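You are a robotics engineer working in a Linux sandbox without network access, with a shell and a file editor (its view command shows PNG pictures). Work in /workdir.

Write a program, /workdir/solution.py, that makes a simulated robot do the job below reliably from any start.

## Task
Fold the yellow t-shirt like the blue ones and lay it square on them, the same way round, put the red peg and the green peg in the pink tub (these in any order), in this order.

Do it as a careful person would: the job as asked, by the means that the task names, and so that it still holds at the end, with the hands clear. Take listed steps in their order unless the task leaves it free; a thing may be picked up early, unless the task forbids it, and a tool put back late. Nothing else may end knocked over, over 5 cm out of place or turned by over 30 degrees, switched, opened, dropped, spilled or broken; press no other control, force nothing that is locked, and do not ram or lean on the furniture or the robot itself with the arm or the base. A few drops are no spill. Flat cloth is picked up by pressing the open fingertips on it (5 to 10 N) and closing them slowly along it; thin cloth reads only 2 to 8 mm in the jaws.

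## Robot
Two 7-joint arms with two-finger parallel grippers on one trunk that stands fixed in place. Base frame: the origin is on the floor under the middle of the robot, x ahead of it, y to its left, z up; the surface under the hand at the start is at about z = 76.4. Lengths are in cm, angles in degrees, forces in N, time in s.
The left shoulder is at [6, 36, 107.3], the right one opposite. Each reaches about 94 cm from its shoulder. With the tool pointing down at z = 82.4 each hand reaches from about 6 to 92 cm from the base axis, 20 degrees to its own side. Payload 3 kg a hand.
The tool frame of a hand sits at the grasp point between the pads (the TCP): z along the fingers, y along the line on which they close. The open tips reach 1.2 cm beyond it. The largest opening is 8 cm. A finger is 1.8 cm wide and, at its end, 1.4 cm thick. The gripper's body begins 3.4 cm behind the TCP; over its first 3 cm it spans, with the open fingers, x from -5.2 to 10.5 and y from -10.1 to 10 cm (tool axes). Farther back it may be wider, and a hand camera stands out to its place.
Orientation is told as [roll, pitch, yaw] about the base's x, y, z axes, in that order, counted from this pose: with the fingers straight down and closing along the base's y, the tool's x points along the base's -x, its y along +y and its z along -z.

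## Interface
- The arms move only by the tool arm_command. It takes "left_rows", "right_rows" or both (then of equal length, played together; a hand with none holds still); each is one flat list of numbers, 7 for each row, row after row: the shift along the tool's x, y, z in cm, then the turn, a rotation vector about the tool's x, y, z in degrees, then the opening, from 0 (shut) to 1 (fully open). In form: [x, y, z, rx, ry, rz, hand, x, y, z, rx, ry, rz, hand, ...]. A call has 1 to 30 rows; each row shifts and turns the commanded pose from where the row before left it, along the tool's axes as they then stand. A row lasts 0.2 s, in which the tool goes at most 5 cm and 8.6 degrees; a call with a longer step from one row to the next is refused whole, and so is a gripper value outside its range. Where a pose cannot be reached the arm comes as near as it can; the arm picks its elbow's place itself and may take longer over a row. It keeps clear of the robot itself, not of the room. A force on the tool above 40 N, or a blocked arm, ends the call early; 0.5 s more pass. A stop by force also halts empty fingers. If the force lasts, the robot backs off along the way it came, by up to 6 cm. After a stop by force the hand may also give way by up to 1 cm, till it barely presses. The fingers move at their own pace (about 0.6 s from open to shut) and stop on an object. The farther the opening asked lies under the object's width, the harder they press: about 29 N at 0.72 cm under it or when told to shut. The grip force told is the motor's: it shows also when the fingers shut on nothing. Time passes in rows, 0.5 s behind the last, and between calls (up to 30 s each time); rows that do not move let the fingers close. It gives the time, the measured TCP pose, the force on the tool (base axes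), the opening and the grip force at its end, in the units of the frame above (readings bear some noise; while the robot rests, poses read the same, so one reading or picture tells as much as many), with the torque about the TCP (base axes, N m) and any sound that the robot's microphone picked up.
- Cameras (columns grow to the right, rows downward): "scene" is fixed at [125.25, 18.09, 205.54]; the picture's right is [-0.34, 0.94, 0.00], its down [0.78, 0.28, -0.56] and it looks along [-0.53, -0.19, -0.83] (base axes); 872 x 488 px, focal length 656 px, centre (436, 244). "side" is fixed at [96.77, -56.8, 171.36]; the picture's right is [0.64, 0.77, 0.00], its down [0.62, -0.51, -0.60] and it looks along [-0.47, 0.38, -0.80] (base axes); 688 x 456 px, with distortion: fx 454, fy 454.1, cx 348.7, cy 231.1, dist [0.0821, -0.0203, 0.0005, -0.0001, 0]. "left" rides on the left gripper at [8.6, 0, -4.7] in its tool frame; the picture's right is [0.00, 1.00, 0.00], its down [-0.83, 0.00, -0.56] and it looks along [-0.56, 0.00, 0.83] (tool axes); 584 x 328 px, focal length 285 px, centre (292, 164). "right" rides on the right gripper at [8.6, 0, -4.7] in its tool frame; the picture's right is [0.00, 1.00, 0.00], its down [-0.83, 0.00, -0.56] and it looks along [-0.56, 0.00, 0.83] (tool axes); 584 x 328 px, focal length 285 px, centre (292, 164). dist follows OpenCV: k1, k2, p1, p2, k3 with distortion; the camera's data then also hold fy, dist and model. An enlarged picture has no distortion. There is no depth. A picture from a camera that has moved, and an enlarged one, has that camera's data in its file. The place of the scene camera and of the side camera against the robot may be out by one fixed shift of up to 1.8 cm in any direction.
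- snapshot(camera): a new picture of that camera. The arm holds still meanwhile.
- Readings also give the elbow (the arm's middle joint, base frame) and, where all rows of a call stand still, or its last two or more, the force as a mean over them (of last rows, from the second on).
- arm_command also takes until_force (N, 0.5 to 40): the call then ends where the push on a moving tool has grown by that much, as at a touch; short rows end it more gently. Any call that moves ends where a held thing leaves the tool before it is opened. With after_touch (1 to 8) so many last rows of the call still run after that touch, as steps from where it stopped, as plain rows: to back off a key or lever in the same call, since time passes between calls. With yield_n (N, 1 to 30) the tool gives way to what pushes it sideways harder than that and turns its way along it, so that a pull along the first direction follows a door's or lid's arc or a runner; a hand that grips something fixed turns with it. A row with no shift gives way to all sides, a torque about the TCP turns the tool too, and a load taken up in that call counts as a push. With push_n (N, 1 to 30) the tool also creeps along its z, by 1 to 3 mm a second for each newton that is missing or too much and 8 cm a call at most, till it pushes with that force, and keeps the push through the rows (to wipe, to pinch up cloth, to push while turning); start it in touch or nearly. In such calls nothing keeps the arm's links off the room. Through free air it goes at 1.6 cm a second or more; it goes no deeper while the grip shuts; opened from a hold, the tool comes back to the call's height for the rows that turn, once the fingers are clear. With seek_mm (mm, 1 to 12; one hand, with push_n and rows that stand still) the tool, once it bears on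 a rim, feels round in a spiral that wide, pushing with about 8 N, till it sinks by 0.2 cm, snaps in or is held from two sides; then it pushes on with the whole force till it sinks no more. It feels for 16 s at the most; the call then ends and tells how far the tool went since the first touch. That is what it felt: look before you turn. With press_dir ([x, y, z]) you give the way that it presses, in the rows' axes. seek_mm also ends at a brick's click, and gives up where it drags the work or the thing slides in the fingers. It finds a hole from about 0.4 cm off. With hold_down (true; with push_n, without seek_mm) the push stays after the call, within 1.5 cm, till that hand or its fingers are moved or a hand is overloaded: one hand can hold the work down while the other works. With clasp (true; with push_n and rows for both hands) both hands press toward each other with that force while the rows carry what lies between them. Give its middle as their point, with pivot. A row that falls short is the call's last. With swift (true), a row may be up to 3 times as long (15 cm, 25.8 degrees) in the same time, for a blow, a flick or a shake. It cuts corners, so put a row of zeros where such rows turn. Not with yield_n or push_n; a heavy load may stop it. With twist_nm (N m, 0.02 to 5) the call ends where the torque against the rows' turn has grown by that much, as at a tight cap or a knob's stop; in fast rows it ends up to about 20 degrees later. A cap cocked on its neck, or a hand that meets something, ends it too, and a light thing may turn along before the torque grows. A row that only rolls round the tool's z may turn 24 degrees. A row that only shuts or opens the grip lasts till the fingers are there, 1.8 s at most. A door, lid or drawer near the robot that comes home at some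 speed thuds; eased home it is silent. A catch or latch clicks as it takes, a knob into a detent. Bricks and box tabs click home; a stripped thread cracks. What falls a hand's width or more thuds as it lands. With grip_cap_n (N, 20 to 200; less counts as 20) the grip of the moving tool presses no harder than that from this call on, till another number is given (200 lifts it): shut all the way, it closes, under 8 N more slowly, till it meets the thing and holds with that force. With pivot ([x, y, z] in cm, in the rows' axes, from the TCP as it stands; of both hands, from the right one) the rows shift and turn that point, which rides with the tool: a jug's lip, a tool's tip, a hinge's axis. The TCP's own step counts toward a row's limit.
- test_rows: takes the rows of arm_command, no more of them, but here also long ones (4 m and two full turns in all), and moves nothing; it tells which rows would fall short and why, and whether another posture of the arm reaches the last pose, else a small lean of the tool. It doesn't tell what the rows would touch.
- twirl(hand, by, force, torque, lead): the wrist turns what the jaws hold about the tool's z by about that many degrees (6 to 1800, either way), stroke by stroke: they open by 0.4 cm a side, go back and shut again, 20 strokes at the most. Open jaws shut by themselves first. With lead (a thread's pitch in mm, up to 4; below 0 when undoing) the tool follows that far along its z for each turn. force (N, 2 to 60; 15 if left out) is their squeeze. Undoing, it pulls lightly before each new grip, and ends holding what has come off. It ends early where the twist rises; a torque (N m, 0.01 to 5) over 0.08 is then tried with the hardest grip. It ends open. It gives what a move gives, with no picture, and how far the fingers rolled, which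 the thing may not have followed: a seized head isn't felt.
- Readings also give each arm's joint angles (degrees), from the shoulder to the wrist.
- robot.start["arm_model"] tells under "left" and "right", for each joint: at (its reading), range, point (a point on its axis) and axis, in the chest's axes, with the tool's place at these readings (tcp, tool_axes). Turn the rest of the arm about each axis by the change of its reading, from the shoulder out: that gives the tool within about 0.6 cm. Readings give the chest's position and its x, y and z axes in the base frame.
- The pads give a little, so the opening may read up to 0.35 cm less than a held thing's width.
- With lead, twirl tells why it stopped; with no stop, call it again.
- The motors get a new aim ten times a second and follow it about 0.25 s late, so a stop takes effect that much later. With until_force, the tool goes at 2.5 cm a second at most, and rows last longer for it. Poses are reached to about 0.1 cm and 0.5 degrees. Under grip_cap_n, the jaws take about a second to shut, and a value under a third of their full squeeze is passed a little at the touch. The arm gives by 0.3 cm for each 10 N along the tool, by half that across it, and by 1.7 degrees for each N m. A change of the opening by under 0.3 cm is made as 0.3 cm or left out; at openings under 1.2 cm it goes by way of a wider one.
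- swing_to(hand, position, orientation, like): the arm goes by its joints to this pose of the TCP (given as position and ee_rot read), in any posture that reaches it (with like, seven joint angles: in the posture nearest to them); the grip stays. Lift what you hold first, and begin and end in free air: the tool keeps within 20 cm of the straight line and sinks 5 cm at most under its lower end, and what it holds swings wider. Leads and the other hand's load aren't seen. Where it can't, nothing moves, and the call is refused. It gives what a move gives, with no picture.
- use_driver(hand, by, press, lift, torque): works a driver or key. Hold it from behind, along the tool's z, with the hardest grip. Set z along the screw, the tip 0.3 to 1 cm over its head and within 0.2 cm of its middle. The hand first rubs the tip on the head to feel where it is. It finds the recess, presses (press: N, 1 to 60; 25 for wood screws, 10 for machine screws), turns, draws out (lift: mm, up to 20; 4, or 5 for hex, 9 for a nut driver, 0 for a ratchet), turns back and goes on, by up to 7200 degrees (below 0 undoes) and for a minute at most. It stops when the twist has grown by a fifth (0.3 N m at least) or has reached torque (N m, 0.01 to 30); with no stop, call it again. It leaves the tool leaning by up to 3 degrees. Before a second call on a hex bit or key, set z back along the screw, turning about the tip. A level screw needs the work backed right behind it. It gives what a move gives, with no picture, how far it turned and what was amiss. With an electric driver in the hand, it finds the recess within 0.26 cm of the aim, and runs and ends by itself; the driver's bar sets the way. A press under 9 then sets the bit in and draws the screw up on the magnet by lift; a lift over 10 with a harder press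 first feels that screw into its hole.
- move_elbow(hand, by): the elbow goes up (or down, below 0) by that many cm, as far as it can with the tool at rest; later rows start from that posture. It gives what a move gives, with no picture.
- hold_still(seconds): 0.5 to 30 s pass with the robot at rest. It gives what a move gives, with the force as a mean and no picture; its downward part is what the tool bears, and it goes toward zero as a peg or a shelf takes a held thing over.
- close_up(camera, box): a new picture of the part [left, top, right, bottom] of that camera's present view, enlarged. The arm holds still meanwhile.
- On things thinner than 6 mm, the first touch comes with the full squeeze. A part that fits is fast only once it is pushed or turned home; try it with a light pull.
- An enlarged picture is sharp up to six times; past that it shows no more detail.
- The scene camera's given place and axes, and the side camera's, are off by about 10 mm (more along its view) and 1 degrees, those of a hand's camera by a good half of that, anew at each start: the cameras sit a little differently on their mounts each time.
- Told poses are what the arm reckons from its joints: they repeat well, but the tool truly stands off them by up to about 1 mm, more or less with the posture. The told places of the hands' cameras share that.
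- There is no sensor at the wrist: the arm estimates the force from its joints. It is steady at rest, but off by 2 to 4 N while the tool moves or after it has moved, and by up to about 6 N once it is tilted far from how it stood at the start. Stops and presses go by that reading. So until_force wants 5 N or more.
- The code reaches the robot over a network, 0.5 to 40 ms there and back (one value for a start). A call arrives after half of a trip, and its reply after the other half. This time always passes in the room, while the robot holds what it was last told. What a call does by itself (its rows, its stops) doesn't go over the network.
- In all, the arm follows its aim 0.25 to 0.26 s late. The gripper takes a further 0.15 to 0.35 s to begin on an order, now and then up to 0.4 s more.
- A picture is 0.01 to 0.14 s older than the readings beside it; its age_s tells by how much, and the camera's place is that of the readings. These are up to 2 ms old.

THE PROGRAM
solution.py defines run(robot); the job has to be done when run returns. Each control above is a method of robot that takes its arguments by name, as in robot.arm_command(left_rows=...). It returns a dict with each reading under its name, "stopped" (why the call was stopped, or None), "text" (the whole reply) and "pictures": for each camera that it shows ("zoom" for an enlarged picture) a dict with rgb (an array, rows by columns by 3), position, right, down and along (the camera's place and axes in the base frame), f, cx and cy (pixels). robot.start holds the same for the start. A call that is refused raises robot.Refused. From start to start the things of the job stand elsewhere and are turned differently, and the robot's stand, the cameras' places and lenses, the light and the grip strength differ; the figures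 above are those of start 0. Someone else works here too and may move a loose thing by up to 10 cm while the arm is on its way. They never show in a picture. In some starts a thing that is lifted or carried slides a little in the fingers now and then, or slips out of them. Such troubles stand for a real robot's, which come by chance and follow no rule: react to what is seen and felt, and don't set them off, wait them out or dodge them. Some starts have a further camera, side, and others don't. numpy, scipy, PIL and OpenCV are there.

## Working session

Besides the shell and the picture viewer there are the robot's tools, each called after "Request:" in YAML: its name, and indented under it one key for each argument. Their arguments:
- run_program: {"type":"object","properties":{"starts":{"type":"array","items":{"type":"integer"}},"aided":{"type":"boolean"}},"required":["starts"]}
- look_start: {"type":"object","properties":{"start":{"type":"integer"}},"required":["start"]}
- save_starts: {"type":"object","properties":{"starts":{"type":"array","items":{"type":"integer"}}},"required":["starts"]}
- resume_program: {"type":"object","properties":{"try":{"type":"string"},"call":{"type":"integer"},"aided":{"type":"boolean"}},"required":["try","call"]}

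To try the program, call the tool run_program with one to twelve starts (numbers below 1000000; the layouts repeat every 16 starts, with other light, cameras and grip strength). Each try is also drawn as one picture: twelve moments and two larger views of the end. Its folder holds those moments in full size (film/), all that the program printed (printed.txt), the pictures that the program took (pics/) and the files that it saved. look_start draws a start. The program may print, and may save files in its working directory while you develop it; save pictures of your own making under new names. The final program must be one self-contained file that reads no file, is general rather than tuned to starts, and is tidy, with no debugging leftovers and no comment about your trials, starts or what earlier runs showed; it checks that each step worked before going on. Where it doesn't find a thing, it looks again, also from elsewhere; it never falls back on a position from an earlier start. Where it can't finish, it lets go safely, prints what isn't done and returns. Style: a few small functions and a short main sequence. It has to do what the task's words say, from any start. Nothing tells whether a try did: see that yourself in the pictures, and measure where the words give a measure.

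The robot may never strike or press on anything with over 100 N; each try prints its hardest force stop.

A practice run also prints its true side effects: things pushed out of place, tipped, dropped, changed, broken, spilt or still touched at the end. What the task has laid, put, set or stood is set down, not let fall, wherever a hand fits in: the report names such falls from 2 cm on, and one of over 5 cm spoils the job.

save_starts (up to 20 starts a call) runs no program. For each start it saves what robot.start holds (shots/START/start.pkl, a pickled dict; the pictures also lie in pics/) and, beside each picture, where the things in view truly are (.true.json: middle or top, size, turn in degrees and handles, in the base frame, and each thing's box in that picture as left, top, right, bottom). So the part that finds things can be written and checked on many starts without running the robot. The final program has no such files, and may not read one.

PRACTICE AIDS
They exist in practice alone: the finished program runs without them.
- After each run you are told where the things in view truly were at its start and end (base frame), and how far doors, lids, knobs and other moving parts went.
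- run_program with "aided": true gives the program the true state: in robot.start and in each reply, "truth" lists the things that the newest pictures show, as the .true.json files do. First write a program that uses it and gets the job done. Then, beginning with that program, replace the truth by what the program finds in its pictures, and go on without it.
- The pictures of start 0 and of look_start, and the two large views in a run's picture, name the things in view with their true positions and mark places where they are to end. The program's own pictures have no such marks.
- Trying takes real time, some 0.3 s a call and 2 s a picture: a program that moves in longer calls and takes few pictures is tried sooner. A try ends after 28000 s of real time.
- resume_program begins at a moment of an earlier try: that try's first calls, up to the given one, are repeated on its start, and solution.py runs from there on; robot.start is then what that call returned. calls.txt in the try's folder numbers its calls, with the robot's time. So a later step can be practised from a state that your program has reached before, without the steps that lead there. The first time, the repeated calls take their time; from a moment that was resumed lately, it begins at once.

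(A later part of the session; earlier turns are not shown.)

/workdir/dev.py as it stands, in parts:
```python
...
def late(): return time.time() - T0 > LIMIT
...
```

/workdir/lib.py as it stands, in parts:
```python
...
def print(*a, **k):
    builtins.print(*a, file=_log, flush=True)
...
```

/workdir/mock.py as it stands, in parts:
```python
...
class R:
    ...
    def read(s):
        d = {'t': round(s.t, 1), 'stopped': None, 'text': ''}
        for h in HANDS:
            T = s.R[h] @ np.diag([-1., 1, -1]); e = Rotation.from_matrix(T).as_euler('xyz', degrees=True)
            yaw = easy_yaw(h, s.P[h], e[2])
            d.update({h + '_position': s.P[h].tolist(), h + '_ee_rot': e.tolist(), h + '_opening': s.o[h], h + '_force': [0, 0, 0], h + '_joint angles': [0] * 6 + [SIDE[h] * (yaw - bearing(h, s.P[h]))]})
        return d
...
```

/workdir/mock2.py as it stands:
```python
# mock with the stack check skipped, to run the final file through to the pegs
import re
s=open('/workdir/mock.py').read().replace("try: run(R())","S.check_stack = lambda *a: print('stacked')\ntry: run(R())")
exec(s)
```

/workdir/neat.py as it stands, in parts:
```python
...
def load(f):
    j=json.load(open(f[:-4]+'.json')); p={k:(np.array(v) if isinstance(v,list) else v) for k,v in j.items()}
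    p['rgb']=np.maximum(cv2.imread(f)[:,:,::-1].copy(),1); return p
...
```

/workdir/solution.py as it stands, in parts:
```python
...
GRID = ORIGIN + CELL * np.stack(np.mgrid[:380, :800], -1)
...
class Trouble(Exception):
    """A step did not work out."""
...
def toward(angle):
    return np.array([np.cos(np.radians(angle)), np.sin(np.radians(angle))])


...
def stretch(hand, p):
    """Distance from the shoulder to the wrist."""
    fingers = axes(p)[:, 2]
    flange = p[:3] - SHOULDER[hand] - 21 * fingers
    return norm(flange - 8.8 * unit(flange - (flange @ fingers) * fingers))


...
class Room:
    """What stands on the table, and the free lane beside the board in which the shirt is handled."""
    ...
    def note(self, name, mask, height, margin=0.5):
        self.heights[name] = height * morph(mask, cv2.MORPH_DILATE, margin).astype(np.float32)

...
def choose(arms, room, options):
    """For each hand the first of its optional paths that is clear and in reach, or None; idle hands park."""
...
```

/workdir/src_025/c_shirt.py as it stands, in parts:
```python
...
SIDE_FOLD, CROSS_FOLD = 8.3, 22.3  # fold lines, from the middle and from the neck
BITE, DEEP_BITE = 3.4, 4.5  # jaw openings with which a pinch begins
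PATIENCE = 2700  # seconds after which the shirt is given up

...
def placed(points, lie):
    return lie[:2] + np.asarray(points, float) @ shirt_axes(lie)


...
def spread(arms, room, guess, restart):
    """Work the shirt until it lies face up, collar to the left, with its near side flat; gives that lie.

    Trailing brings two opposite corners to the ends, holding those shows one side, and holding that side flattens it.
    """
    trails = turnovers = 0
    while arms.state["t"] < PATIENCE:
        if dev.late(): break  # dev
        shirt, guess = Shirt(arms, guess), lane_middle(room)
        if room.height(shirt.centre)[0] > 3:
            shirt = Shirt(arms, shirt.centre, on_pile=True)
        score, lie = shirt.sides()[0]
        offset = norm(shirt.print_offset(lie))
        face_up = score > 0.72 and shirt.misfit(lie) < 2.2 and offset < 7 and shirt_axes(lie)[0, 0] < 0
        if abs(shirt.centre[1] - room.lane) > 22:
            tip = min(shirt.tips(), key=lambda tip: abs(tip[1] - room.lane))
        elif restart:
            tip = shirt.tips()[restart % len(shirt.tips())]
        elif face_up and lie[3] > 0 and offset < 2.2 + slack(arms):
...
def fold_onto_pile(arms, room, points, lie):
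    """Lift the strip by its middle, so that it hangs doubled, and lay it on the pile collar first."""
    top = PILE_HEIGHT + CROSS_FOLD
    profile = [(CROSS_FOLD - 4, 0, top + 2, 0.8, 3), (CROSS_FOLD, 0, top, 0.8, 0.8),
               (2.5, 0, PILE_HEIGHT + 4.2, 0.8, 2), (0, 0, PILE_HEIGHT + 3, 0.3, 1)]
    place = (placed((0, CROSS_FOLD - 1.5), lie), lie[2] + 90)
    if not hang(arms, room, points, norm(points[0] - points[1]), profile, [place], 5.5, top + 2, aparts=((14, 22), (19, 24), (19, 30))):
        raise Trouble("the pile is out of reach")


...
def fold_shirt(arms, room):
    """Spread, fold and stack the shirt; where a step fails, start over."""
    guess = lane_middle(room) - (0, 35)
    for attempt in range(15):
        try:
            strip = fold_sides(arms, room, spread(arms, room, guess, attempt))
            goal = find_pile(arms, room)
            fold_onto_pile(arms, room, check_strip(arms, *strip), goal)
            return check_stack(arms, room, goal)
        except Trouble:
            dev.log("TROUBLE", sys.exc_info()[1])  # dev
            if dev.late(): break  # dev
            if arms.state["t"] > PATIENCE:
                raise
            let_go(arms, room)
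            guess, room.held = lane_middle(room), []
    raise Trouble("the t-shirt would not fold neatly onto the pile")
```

```bash
cd /workdir; cut -c1-330 runs/027_start76/log.txt
```

```text
#1 t=20.3 real 6 l20: [ 68.8  54.2 101.5] [ -2.  27. -58.] F[ 0.8  1.4 -0.6] o8.0 j[ 35  46 -61] r20: [ 68.   -8.6 100.4] [ 0. 29. 51.] F[-0.1  0.3 -2.1] o8.0 j[26 75 28]   right hand out of reach, approached as far as the arm can: row 2 (row 2: joint 4 at its end (1 is at the shoulder); short by 1.3 cm and 1.0 degrees)
   BEND right [26.4, 75.0, 27.9, 5.7, -39.9, 126.7, -26.9]
#2 t=22.9 real 10 r0: [ 62.5 -11.  104.5] [ 0. 29. 51.] F[ 1.6 -0.1 -0.2] o8.0 j[13 34 21] {'hand': 'right', 'position': [62.561964021614266, -11.005172385613808, 104.44], 'orientation': [0.3, 29.1, 50.9], 'like': [np.float64(23.840716438684655), 10, 0, 60, -39.9, 126.7, -26.9]} 
#3 t=27.8 real 15 l18: [ 64.   22.4 126.1] [  -0.   29. -180.] F[-0.7  1.3 -1.7] o8.0 j[ 70 -15 -49] r18: [ 36.2 -50.  112.4] [ 0.  0. 70.] F[-0.8 -0.3  0.8] o8.0 j[-13 -42 -10]  
#4 snapshot {'camera': 'left'} [[49.3, -51.9, 76.7], [54.9, -49.4, 76.6], [57.3, -56.4, 76.5], [50.9, -38.2, 76.6]] [59.3, -46.8, 76.6] 0.22 82.9
[70.0, -15.4, -49.1, 110.4, -26.0, 54.0, -150.2] [-13.2, -41.9, -9.6, 148.3, -6.8, 73.4, -88.2]
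#5 t=32.3 real 22 l16: [ 36.   50.  112.4] [  0.   0. -70.] F[ 0.8  1.4 -1.3] o8.0 j[ 19 -52 -34] r16: [ 77.9 -22.  126.3] [  -0.   29. -180.] F[ 1.  -1.1  0.3] o8.0 j[14 16 -2]  
#6 snapshot {'camera': 'right'} [[49.3, -51.9, 76.7], [54.9, -49.4, 76.6], [57.3, -56.4, 76.5], [50.9, -38.2, 76.6]] [59.3, -46.8, 76.6] 0.22 82.9
[18.9, -51.7, -34.1, 147.1, -26.4, 80.4, -69.1] [14.0, 16.0, -2.3, 79.1, -6.0, 56.6, -166.1]
#7 t=36.0 real 28 l12: [ 36.   50.1 112.4] [  0.   0. -70.] F[1.2 0.9 0. ] o8.0 j[ 19 -52 -34] r12: [ 74.9 -70.2 126.1] [  0.  29. 154.] F[ 0.5 -0.6  1.2] o8.0 j[-16  25 -14]  
#8 snapshot {'camera': 'right'} [[49.3, -51.9, 76.7], [54.9, -49.4, 76.6], [57.3, -56.4, 76.5], [50.9, -38.2, 76.6]] [59.3, -46.8, 76.6] 0.22 82.9
[18.8, -51.7, -34.2, 147.1, -26.5, 80.4, -69.3] [-16.5, 25.0, -13.8, 66.8, 7.2, 60.0, -183.1]
#9 t=40.5 real 36 l16: [ 73.4   2.7 126.3] [ -0.  29. 180.] F[-0.1  1.  -2.5] o8.0 j[ 54  26 -34] r16: [ 36.1 -50.  112.2] [ 0.  0. 70.] F[ 0.5 -1.   0.4] o8.0 j[-17 -42  -7]  
#10 snapshot {'camera': 'left'} [[49.3, -51.9, 76.7], [54.9, -49.4, 76.6], [57.3, -56.4, 76.5], [50.9, -38.2, 76.6]] [59.3, -46.8, 76.6] 0.22 82.9
[53.7, 25.7, -34.1, 68.7, 1.9, 62.9, -154.8] [-16.6, -41.7, -6.9, 148.6, -4.8, 73.0, -90.2]
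overstretch on purpose
#11 t=46.9 real 47 l24: [ 36.   49.9 112.2] [ -0.  -0. -70.] F[-0.5 -0.9  0.3] o8.0 j[ 20 -52 -35] r24: [ 82.8 -11.1  89.7] [-0. -0.  0.] F[-0.5 -0.8  0.3] o8.0 j[11 73 24]   right hand out of reach, approached as far as the arm can: row 23 (row 23: the arm is stretched; short by 3.7 cm and 0.0 degrees)
   BEND right [11.2, 73.1, 23.6, 28.8, -23.1, 80.0, 22.4]
#12 t=48.9 real 50 r0: [ 77.2 -12.8  93.8] [ 0. -0.  0.] F[-0.9 -1.1 -0.1] o8.0 j[18 44  0] {'hand': 'right', 'position': [77.1035062940967, -12.903626063823557, 93.68], 'orientation': [-0.1, -0.4, 0.1], 'like': [np.float64(17.995221659524777), 10, 0, 60, -23.1, 80.0, 22.4]} 
#13 t=50.2 real 52 l4: [ 36.   49.9 112.3] [ -0.  -0. -70.] F[ 0.9 -0.5 -1. ] o8.0 j[ 20 -52 -35] r4: [ 82.9 -11.7  90.3] [-0. -0. -0.] F[-0.1 -0.6  0.3] o8.0 j[18 71  0]   right hand out of reach, approached as far as the arm can: row 2 (row 2: the arm is stretched; short by 0.7 cm and 0.0 degrees)
   BEND right [17.7, 71.1, -0.2, 29.2, -0.1, 79.6, 17.7]
#14 t=52.2 real 55 r0: [ 77.2 -13.4  94.4] [-0. -0. -0.] F[ 1.6 -1.   0.7] o8.0 j[17 44  0] {'hand': 'right', 'position': [77.16997876461707, -13.461451646268362, 94.33], 'orientation': [-0.2, -0.2, -0.1], 'like': [np.float64(17.572274650931174), 10, 0, 60, -0.1, 79.6, 17.7]} 
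#15 t=53.5 real 57 l4: [ 36.   50.  112.3] [ -0.  -0. -70.] F[ 2.  -0.8 -1.5] o8.0 j[ 20 -52 -35] r4: [ 83.  -11.8  90.6] [-0. -0. -0.] F[-0.9 -0.3  1.4] o8.0 j[17 74  0]   right hand out of reach, approached as far as the arm can: row 2 (row 2: the arm is stretched; short by 0.7 cm and 0.0 degrees)
   BEND right [17.4, 73.5, 0.4, 24.3, -0.5, 81.8, 17.7]
#16 t=55.5 real 60 r0: [ 77.3 -13.5  94.6] [-0. -0. -0.] F[ 0.  -0.1 -1.4] o8.0 j[17 43  0] {'hand': 'right', 'position': [77.27646308412301, -13.580312520812218, 94.61], 'orientation': [-0.1, -0.4, -0.1], 'like': [np.float64(17.460731603551192), 10, 0, 60, -0.5, 81.8, 17.7]} 
#17 t=56.8 real 62 l4: [ 36.   50.  112.3] [ -0.  -0. -70.] F[ 0.2  0.3 -0.2] o8.0 j[ 20 -52 -35] r4: [ 83.  -11.9  90.8] [-0. -0. -0.] F[-0.4 -1.2  0.7] o8.0 j[17 73  0]   right hand out of reach, approached as far as the arm can: row 2 (row 2: the arm is stretched; short by 0.8 cm and 0.0 degrees)
   BEND right [17.3, 72.8, 0.5, 25.4, -0.6, 81.7, 17.6]
#18 t=58.9 real 65 r0: [ 77.3 -13.7  94.9] [-0. -0. -0.] F[-0.3 -0.7  0.2] o8.0 j[18 43  0] {'hand': 'right', 'position': [77.26398098552387, -13.692402367175927, 94.84], 'orientation': [-0.1, -0.2, -0.1], 'like': [np.float64(17.3815637564645), 10, 0, 60, -0.6, 81.7, 17.6]} 
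#19 t=60.2 real 67 l4: [ 36.   49.9 112.4] [  0.  -0. -70.] F[-0.7  1.1 -1.6] o8.0 j[ 20 -52 -35] r4: [ 82.9 -11.8  90.8] [-0. -0. -0.] F[-0.1 -0.5  0.1] o8.0 j[18 75  0]   right hand out of reach, approached as far as the arm can: row 2 (row 2: the arm is stretched; short by 0.9 cm and 0.0 degrees)
   BEND right [17.6, 74.6, -0.5, 22.0, 0.3, 83.3, 17.5]
#20 t=62.3 real 70 r0: [ 77.2 -13.6  94.9] [-0. -0. -0.] F[ 0.4 -2.   0.2] o8.0 j[18 43  0] {'hand': 'right', 'position': [77.19550881362544, -13.647275898998252, 94.84], 'orientation': [-0.1, -0.2, -0.1], 'like': [np.float64(17.430335869319396), 10, 0, 60, 0.3, 83.3, 17.5]} 
#21 t=63.6 real 72 l4: [ 36.   50.  112.3] [  0.   0. -70.] F[-0.8 -0.7 -0.7] o8.0 j[ 20 -52 -35] r4: [ 83.  -11.8  90.8] [-0. -0. -0.] F[ 0.4 -0.3  0.3] o8.0 j[17 73  1]   right hand out of reach, approached as far as the arm can: row 2 (row 2: the arm is stretched; short by 0.8 cm and 0.0 degrees)
   BEND right [17.2, 72.9, 1.2, 25.1, -1.3, 81.8, 17.8]
#22 t=65.7 real 74 r0: [ 77.3 -13.6  94.8] [-0. -0. -0.] F[-0.8 -0.9  2.4] o8.0 j[18 43 -1] {'hand': 'right', 'position': [77.2356670222625, -13.62777973066418, 94.83], 'orientation': [-0.1, -0.2, -0.1], 'like': [np.float64(17.435378732693003), 10, 0, 60, -1.3, 81.8, 17.8]} 
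[18.1, 43.1, -0.8, 72.7, 0.4, 63.9, 17.4]
#23 t=70.2 real 80 l16: [ 44.8  30.  126.1] [   0.   29. -180.] F[-1.5  0.6 -1.6] o8.0 j[ 58 -56 -29] r16: [ 36.1 -50.1 112.5] [ 0.  0. 70.] F[-0.6 -2.4 -0.9] o8.0 j[ -2 -44 -19]  
#24 snapshot {'camera': 'left'} [[49.3, -51.9, 76.7], [54.9, -49.4, 76.6], [57.3, -56.4, 76.5], [50.9, -38.2, 76.6]] [59.3, -46.8, 76.6] 0.22 82.9
[57.8, -56.4, -29.1, 138.4, -42.7, 71.5, -138.4] [-1.7, -43.9, -18.9, 147.8, -13.4, 75.0, -82.0]
```

```bash
cd /workdir; cat > stk.py <<'E'
import json,glob,sys,re,numpy as np
np.set_printoptions(precision=1,suppress=True,linewidth=200)
for d in sorted(glob.glob(f'runs/{sys.argv[1]}_start*')):
    fs=sorted(glob.glob(d+'/truth*.json'),key=lambda f:int(re.search(r'truth(\d+)',f)[1])); T=[json.load(open(f)) for f in fs]
    y=[t for tt in T for t in tt if t['name']=='yellow t-shirt'][-1]
    b=max([t for tt in T for t in tt if t['name']=='folded blue t-shirt'][::-1],key=lambda t:t['centre'][2])
    a=np.radians(b['yaw']+90); R=np.array([[np.cos(a),np.sin(a)],[-np.sin(a),np.cos(a)]])
    L=lambda p:(np.array(p)[...,:2]-b['centre'][:2])@R.T
    print(d[9:],'c',L(y['centre']),'corners',L(y['corners']).round(1).tolist(),'neck',L(y['neck']),'own',L(y['own_corners']).round(1).tolist(),y['top_z'],y['lies_open'])
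E
python3 stk.py 024; grep -h "stacked \[" runs/024*/log.txt | cut -c1-260
```

```text
start48 c [-10.  -40.9] corners [[-4.0, -55.3], [-5.7, -20.1], [-10.0, -20.4], [-15.8, -58.0]] neck [-14.6 -55.9] own [[-10.9, -25.3], [-17.0, -36.1], [-13.3, -57.3], [-3.4, -47.7]] 81.9 0.32
start49 c [-2.8 -0.5] corners [[7.9, -9.4], [7.3, 9.3], [-11.7, 8.8], [-11.3, -9.9]] neck [8.7 0.2] own [[7.0, 4.6], [2.4, -5.9], [0.3, -2.3], [2.9, -2.5]] 85.9 0.29
start50 c [ 10.7 -39.6] corners [[22.3, -62.8], [23.6, -22.0], [-7.6, -25.7], [2.3, -56.2]] neck [ -0.5 -51.3] own [[3.3, -32.8], [22.3, -24.3], [-8.0, -26.9], [22.0, -62.6]] 80.0 0.61
start51 c [-2.3 -0.7] corners [[8.6, -7.8], [7.8, 8.0], [-11.1, 8.7], [-11.7, -9.0]] neck [ 9.  -0.6] own [[8.2, 2.9], [4.5, -5.8], [2.4, -3.1], [1.4, -5.0]] 85.6 0.26
start52 c [-2.1 -0.4] corners [[9.2, -8.2], [7.1, 9.8], [-11.8, 7.3], [-10.9, -9.2]] neck [8.9 0. ] own [[8.0, 6.7], [5.0, -3.9], [2.1, -2.4], [2.7, -4.1]] 85.2 0.27
start55 c [-1.4  0. ] corners [[10.0, -8.2], [8.9, 8.7], [-11.0, 9.0], [-11.2, -8.5]] neck [ 9.7 -0.5] own [[7.0, 3.8], [6.5, -4.6], [3.9, 1.1], [3.1, -4.7]] 85.3 0.27
start57 c [-1.8 -0.3] corners [[9.8, -7.4], [6.6, 10.8], [-11.2, 8.1], [-9.6, -9.6]] neck [ 9.7 -0.7] own [[6.5, 3.8], [6.8, -6.5], [2.0, -0.2], [5.1, -1.9]] 85.1 0.28
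start59 c [ -0.1 -43.2] corners [[2.7, -23.9], [-3.2, -23.4], [-9.2, -57.7], [10.5, -58.4]] neck [ -8.4 -45.6] own [[2.9, -51.8], [11.3, -55.2], [-7.0, -56.8], [-2.1, -26.6]] 82.0 0.38
start60 c [-2.4 -0.3] corners [[9.3, -8.0], [7.7, 8.2], [-11.5, 8.2], [-11.2, -9.2]] neck [ 8.7 -0.6] own [[5.3, 3.7], [5.6, -1.2], [0.9, -1.1], [2.2, -5.4]] 85.0 0.26
start61 c [  1.3 -41.8] corners [[7.0, -58.7], [2.6, -19.4], [-3.5, -21.2], [1.4, -63.2]] neck [ -9.8 -39.8] own [[-0.5, -57.6], [-3.5, -46.0], [0.1, -22.5], [0.6, -62.5]] 80.7 0.41
start62 c [-1.8  0.2] corners [[8.9, -7.9], [7.6, 11.3], [-12.2, 9.1], [-11.2, -9.2]] neck [9.5 1.8] own [[6.7, 4.5], [4.9, -3.9], [4.7, -2.2], [4.0, -2.7]] 85.1 0.3
start63 c [ -3.2 -44.1] corners [[-1.3, -21.9], [-4.4, -20.9], [-13.4, -62.6], [-3.1, -64.1]] neck [ -1.4 -42.2] own [[-8.7, -67.5], [-0.4, -52.0], [-3.2, -23.9], [-1.5, -60.7]] 81.7 0.4
   stacked [[9.9, 10.1, 10.0, 9.9, 9.8, 9.6, 9.9, 9.8], [10.4, 10.6, 10.6, 10.5, 10.4, 10.4, 10.2, 9.9]] down 1.0 23.7 print [0.  1.2] reach [10.6 10.8] blue 0.0 worst 1.4 20
   stacked [[10.4, 10.9, 10.9, 10.6, 9.9, 9.6, 9.6, 9.4], [10.4, 11.1, 11.1, 11.1, 10.9, 10.6, 10.1, 9.6]] down 0.9 23.2 print [1.5 0.9] reach [11.1 11.6] blue 0.0 worst 2.2 20
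   stacked [[8.3, 8.6, 8.9, 8.7, 8.8, 8.8, 8.6, 8.5], [9.9, 10.4, 10.1, 10.1, 9.5, 9.2, 9.4, 9.3]] down 0.7 23.4 print [-0.2  1.1] reach [8.4 9.2] blue 0.0 worst 1.1 0
   stacked [[9.8, 9.7, 9.7, 9.6, 9.2, 8.8, 8.6, 8.6], [9.2, 9.4, 9.5, 9.7, 9.6, 9.5, 9.2, 9.0]] down 0.7 23.1 print [-1.  1.] reach [10.5  9.5] blue 0.0 worst 1.6 21
   stacked [[9.6, 9.8, 9.6, 9.4, 9.2, 9.0, 8.6, 8.9], [9.5, 9.4, 9.1, 9.3, 9.0, 9.2, 9.4, 9.1]] down 0.3 23.0 print [-0.1  0. ] reach [10.1  8.7] blue 0.0 worst 1.3 21
   stacked [[10.5, 10.6, 10.6, 10.2, 9.8, 9.2, 9.0, 8.6], [9.5, 9.8, 9.7, 9.6, 9.2, 9.1, 9.2, 9.4]] down 0.2 23.3 print [-0.6  1.1] reach [11.   9.4] blue 0.0 worst 1.6 19
   stacked [[9.7, 9.9, 9.8, 9.9, 9.8, 9.7, 9.6, 9.5], [10.6, 11.0, 11.0, 10.9, 10.4, 10.3, 10.2, 9.8]] down 0.5 22.8 print [-0.3  2. ] reach [10.1 11.6] blue 0.0 worst 2.2 20
   stacked [[9.2, 9.6, 9.4, 9.3, 9.1, 8.4, 8.1, 8.4], [8.3, 8.5, 8.8, 8.8, 9.0, 8.9, 8.8, 8.7]] down 0.9 23.2 print [-0.6  1. ] reach [9.9 8.8] blue 0.0 worst 1.3 12
   stacked [[11.1, 11.0, 10.8, 10.8, 10.3, 9.9, 9.7, 9.3], [10.1, 10.5, 10.5, 10.2, 9.9, 9.9, 9.6, 9.5]] down 0.8 23.4 print [0.5 2. ] reach [11.1 10.3] blue 0.0 worst 1.7 0
```

```bash
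cd /workdir; python3 - <<'E'
f='src/c_shirt.py'; s=open(f).read()
s=s.replace("placed((0, CROSS_FOLD - 1.5), lie)","placed((0, CROSS_FOLD - 2), lie)")
s=s.replace('''    for attempt in range(15):
        try:
            strip''','''    for attempt in range(ATTEMPTS):
        try:
            strip''')
s=s.replace('''            if dev.late(): break  # dev
            if arms.state["t"] > PATIENCE:
                raise
''','''            if dev.late(): raise  # dev
            if attempt == ATTEMPTS - 1 or arms.state["t"] > PATIENCE:
                raise
''')
s=s.replace('''    raise Trouble("the t-shirt would not fold neatly onto the pile")
''','')
s=s.replace('PATIENCE = 2700  # seconds after which the shirt is given up','ATTEMPTS, PATIENCE = 15, 2700  # tries and seconds after which the shirt is given up')
open(f,'w').write(s)
E
tail -22 src/c_shirt.py; python3 build.py; timeout 250 python3 mock2.py 12 2>&1 | tail -5; python3 build.py final; diff final_025.py solution.py; python3 -m pyflakes solution.py 2>&1 | head
python3 - <<'E'
import sys; sys.path.insert(0,'/workdir')
from solution import *
import solution as S
class A:
    def reaches(s,l): return True
    def rise(s): return {}
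def mc(arms,room,choices,steps,bite):
    p=next(filter(None,(choose(arms,room,o) for o in choices)),None)
    print(None if not p else {h:(max(round(stretch(h,q),1) for q in p[h]), max(round(norm(q[4:])) for q in p[h])) for h in p}); return True
S.move_cloth=mc
for pile,ang in (((59.6,30.5),1),((54.6,28.5),9),((44.6,35.5),0),((39.5,40.6),0)):
    r=Room(); r.note('pile',norm(GRID-pile,axis=-1)<11,5.3)
    for back in (0,-0.5):
        lie=np.array([*(np.array(pile)+(CROSS_FOLD/2+back)*toward(ang)),ang,1])
        pts=placed([(6,CROSS_FOLD),(-6,CROSS_FOLD)],np.array([pile[0]+15,pile[1]-20,60,1]))
        print(pile,back,end=' '); fold_onto_pile(A(),r,pts,lie)
E
```

```text
    dev.show("stacked", shirt.rgb, shirt.mask)  # dev
    if max(errors) > 1.8 + slack(arms) or blobs(uncovered, 4):
        raise Trouble("the t-shirt does not lie neatly on the pile")
    room.note("pile", shirt.mask, PILE_HEIGHT + 4)


def fold_shirt(arms, room):
    """Spread, fold and stack the shirt; where a step fails, start over."""
    guess = lane_middle(room) - (0, 35)
    for attempt in range(ATTEMPTS):
        try:
            strip = fold_sides(arms, room, spread(arms, room, guess, attempt))
            goal = find_pile(arms, room)
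            fold_onto_pile(arms, room, check_strip(arms, *strip), goal)
            return check_stack(arms, room, goal)
        except Trouble:
            dev.log("TROUBLE", sys.exc_info()[1])  # dev
            if dev.late(): raise  # dev
            if attempt == ATTEMPTS - 1 or arms.state["t"] > PATIENCE:
                raise
            let_go(arms, room)
            guess, room.held = lane_middle(room), []
1029 lines
stacked
Not done: putting the pegs in the tub (a peg would not go into the tub).
997 lines
127c127
<     """The pose that puts the hand's camera over xy; at the usual lean it looks straight down."""
---
>     """The pose that puts the hand's camera over xy, or as near as is easy; at the usual lean it looks straight down."""
130a131,132
>     while stretch(hand, p) > 68:
>         p[:2] -= toward(bearing(hand, p))
202c204,206
<             shortfalls += bool(short)
---
>             if short:
>                 shortfalls += 1
>                 self.bend_elbows()
222a227,239
>     def swing(self, hand, shift=(0, 0, 0)):
>         """Swing the arm into its usual posture, with the hand shifted by so much."""
>         p, (elbow, *wrist) = self.pose(hand), self.state[hand + "_joint angles"][3:]
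>         with suppress(self.robot.Refused):
>             self.state = self.robot.swing_to(hand=hand, position=(p[:3] + shift).tolist(), orientation=self.state[hand + "_ee_rot"],
>                                              like=[bearing(hand, p), 10, 0, max(elbow, 60), *wrist])
> 
>     def bend_elbows(self):
>         """Free arms whose elbows have gone through straight, from where rows cannot draw them in."""
>         for hand in HANDS:
>             if self.state[hand + "_joint angles"][3] < 30:
>                 self.swing(hand, [*(-6 * toward(bearing(hand, self.pose(hand)))), 4])
> 
233,236c250
<                 usual = [bearing(hand, here[hand]), 10, 0, *self.state[hand + "_joint angles"][3:]]
<                 with suppress(self.robot.Refused):
<                     self.state = self.robot.swing_to(hand=hand, position=self.state[hand + "_position"],
<                                                      orientation=self.state[hand + "_ee_rot"], like=usual)
---
>                 self.swing(hand)
540c554
< PATIENCE = 2700  # seconds after which the shirt is given up
---
> ATTEMPTS, PATIENCE = 15, 2700  # tries and seconds after which the shirt is given up
828c842
<     place = (placed((0, CROSS_FOLD - 1.5), lie), lie[2] + 90)
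---
>     place = (placed((0, CROSS_FOLD - 2), lie), lie[2] + 90)
857c871
<     for attempt in range(15):
---
>     for attempt in range(ATTEMPTS):
864c878
<             if arms.state["t"] > PATIENCE:
---
>             if attempt == ATTEMPTS - 1 or arms.state["t"] > PATIENCE:
868d881
<     raise Trouble("the t-shirt would not fold neatly onto the pile")
python3.13: No module named pyflakes
(59.6, 30.5) 0 {'left': (np.float64(60.5), 22), 'right': (np.float64(68.8), 51)}
(59.6, 30.5) -0.5 {'left': (np.float64(60.0), 22), 'right': (np.float64(69.0), 49)}
(54.6, 28.5) 0 {'left': (np.float64(53.5), 22), 'right': (np.float64(69.0), 37)}
(54.6, 28.5) -0.5 {'left': (np.float64(53.0), 22), 'right': (np.float64(68.6), 37)}
(44.6, 35.5) 0 {'left': (np.float64(47.7), 22), 'right': (np.float64(68.7), 25)}
(44.6, 35.5) -0.5 {'left': (np.float64(47.3), 22), 'right': (np.float64(68.3), 25)}
(39.5, 40.6) 0 {'left': (np.float64(44.9), 25), 'right': (np.float64(68.9), 27)}
(39.5, 40.6) -0.5 {'left': (np.float64(44.5), 26), 'right': (np.float64(68.6), 27)}
```

```bash
cd /workdir; cp solution.py final_028.py; cp -r src src_028; grep -c "dev" solution.py; ls STOP 2>/dev/null
```

```text
0
```

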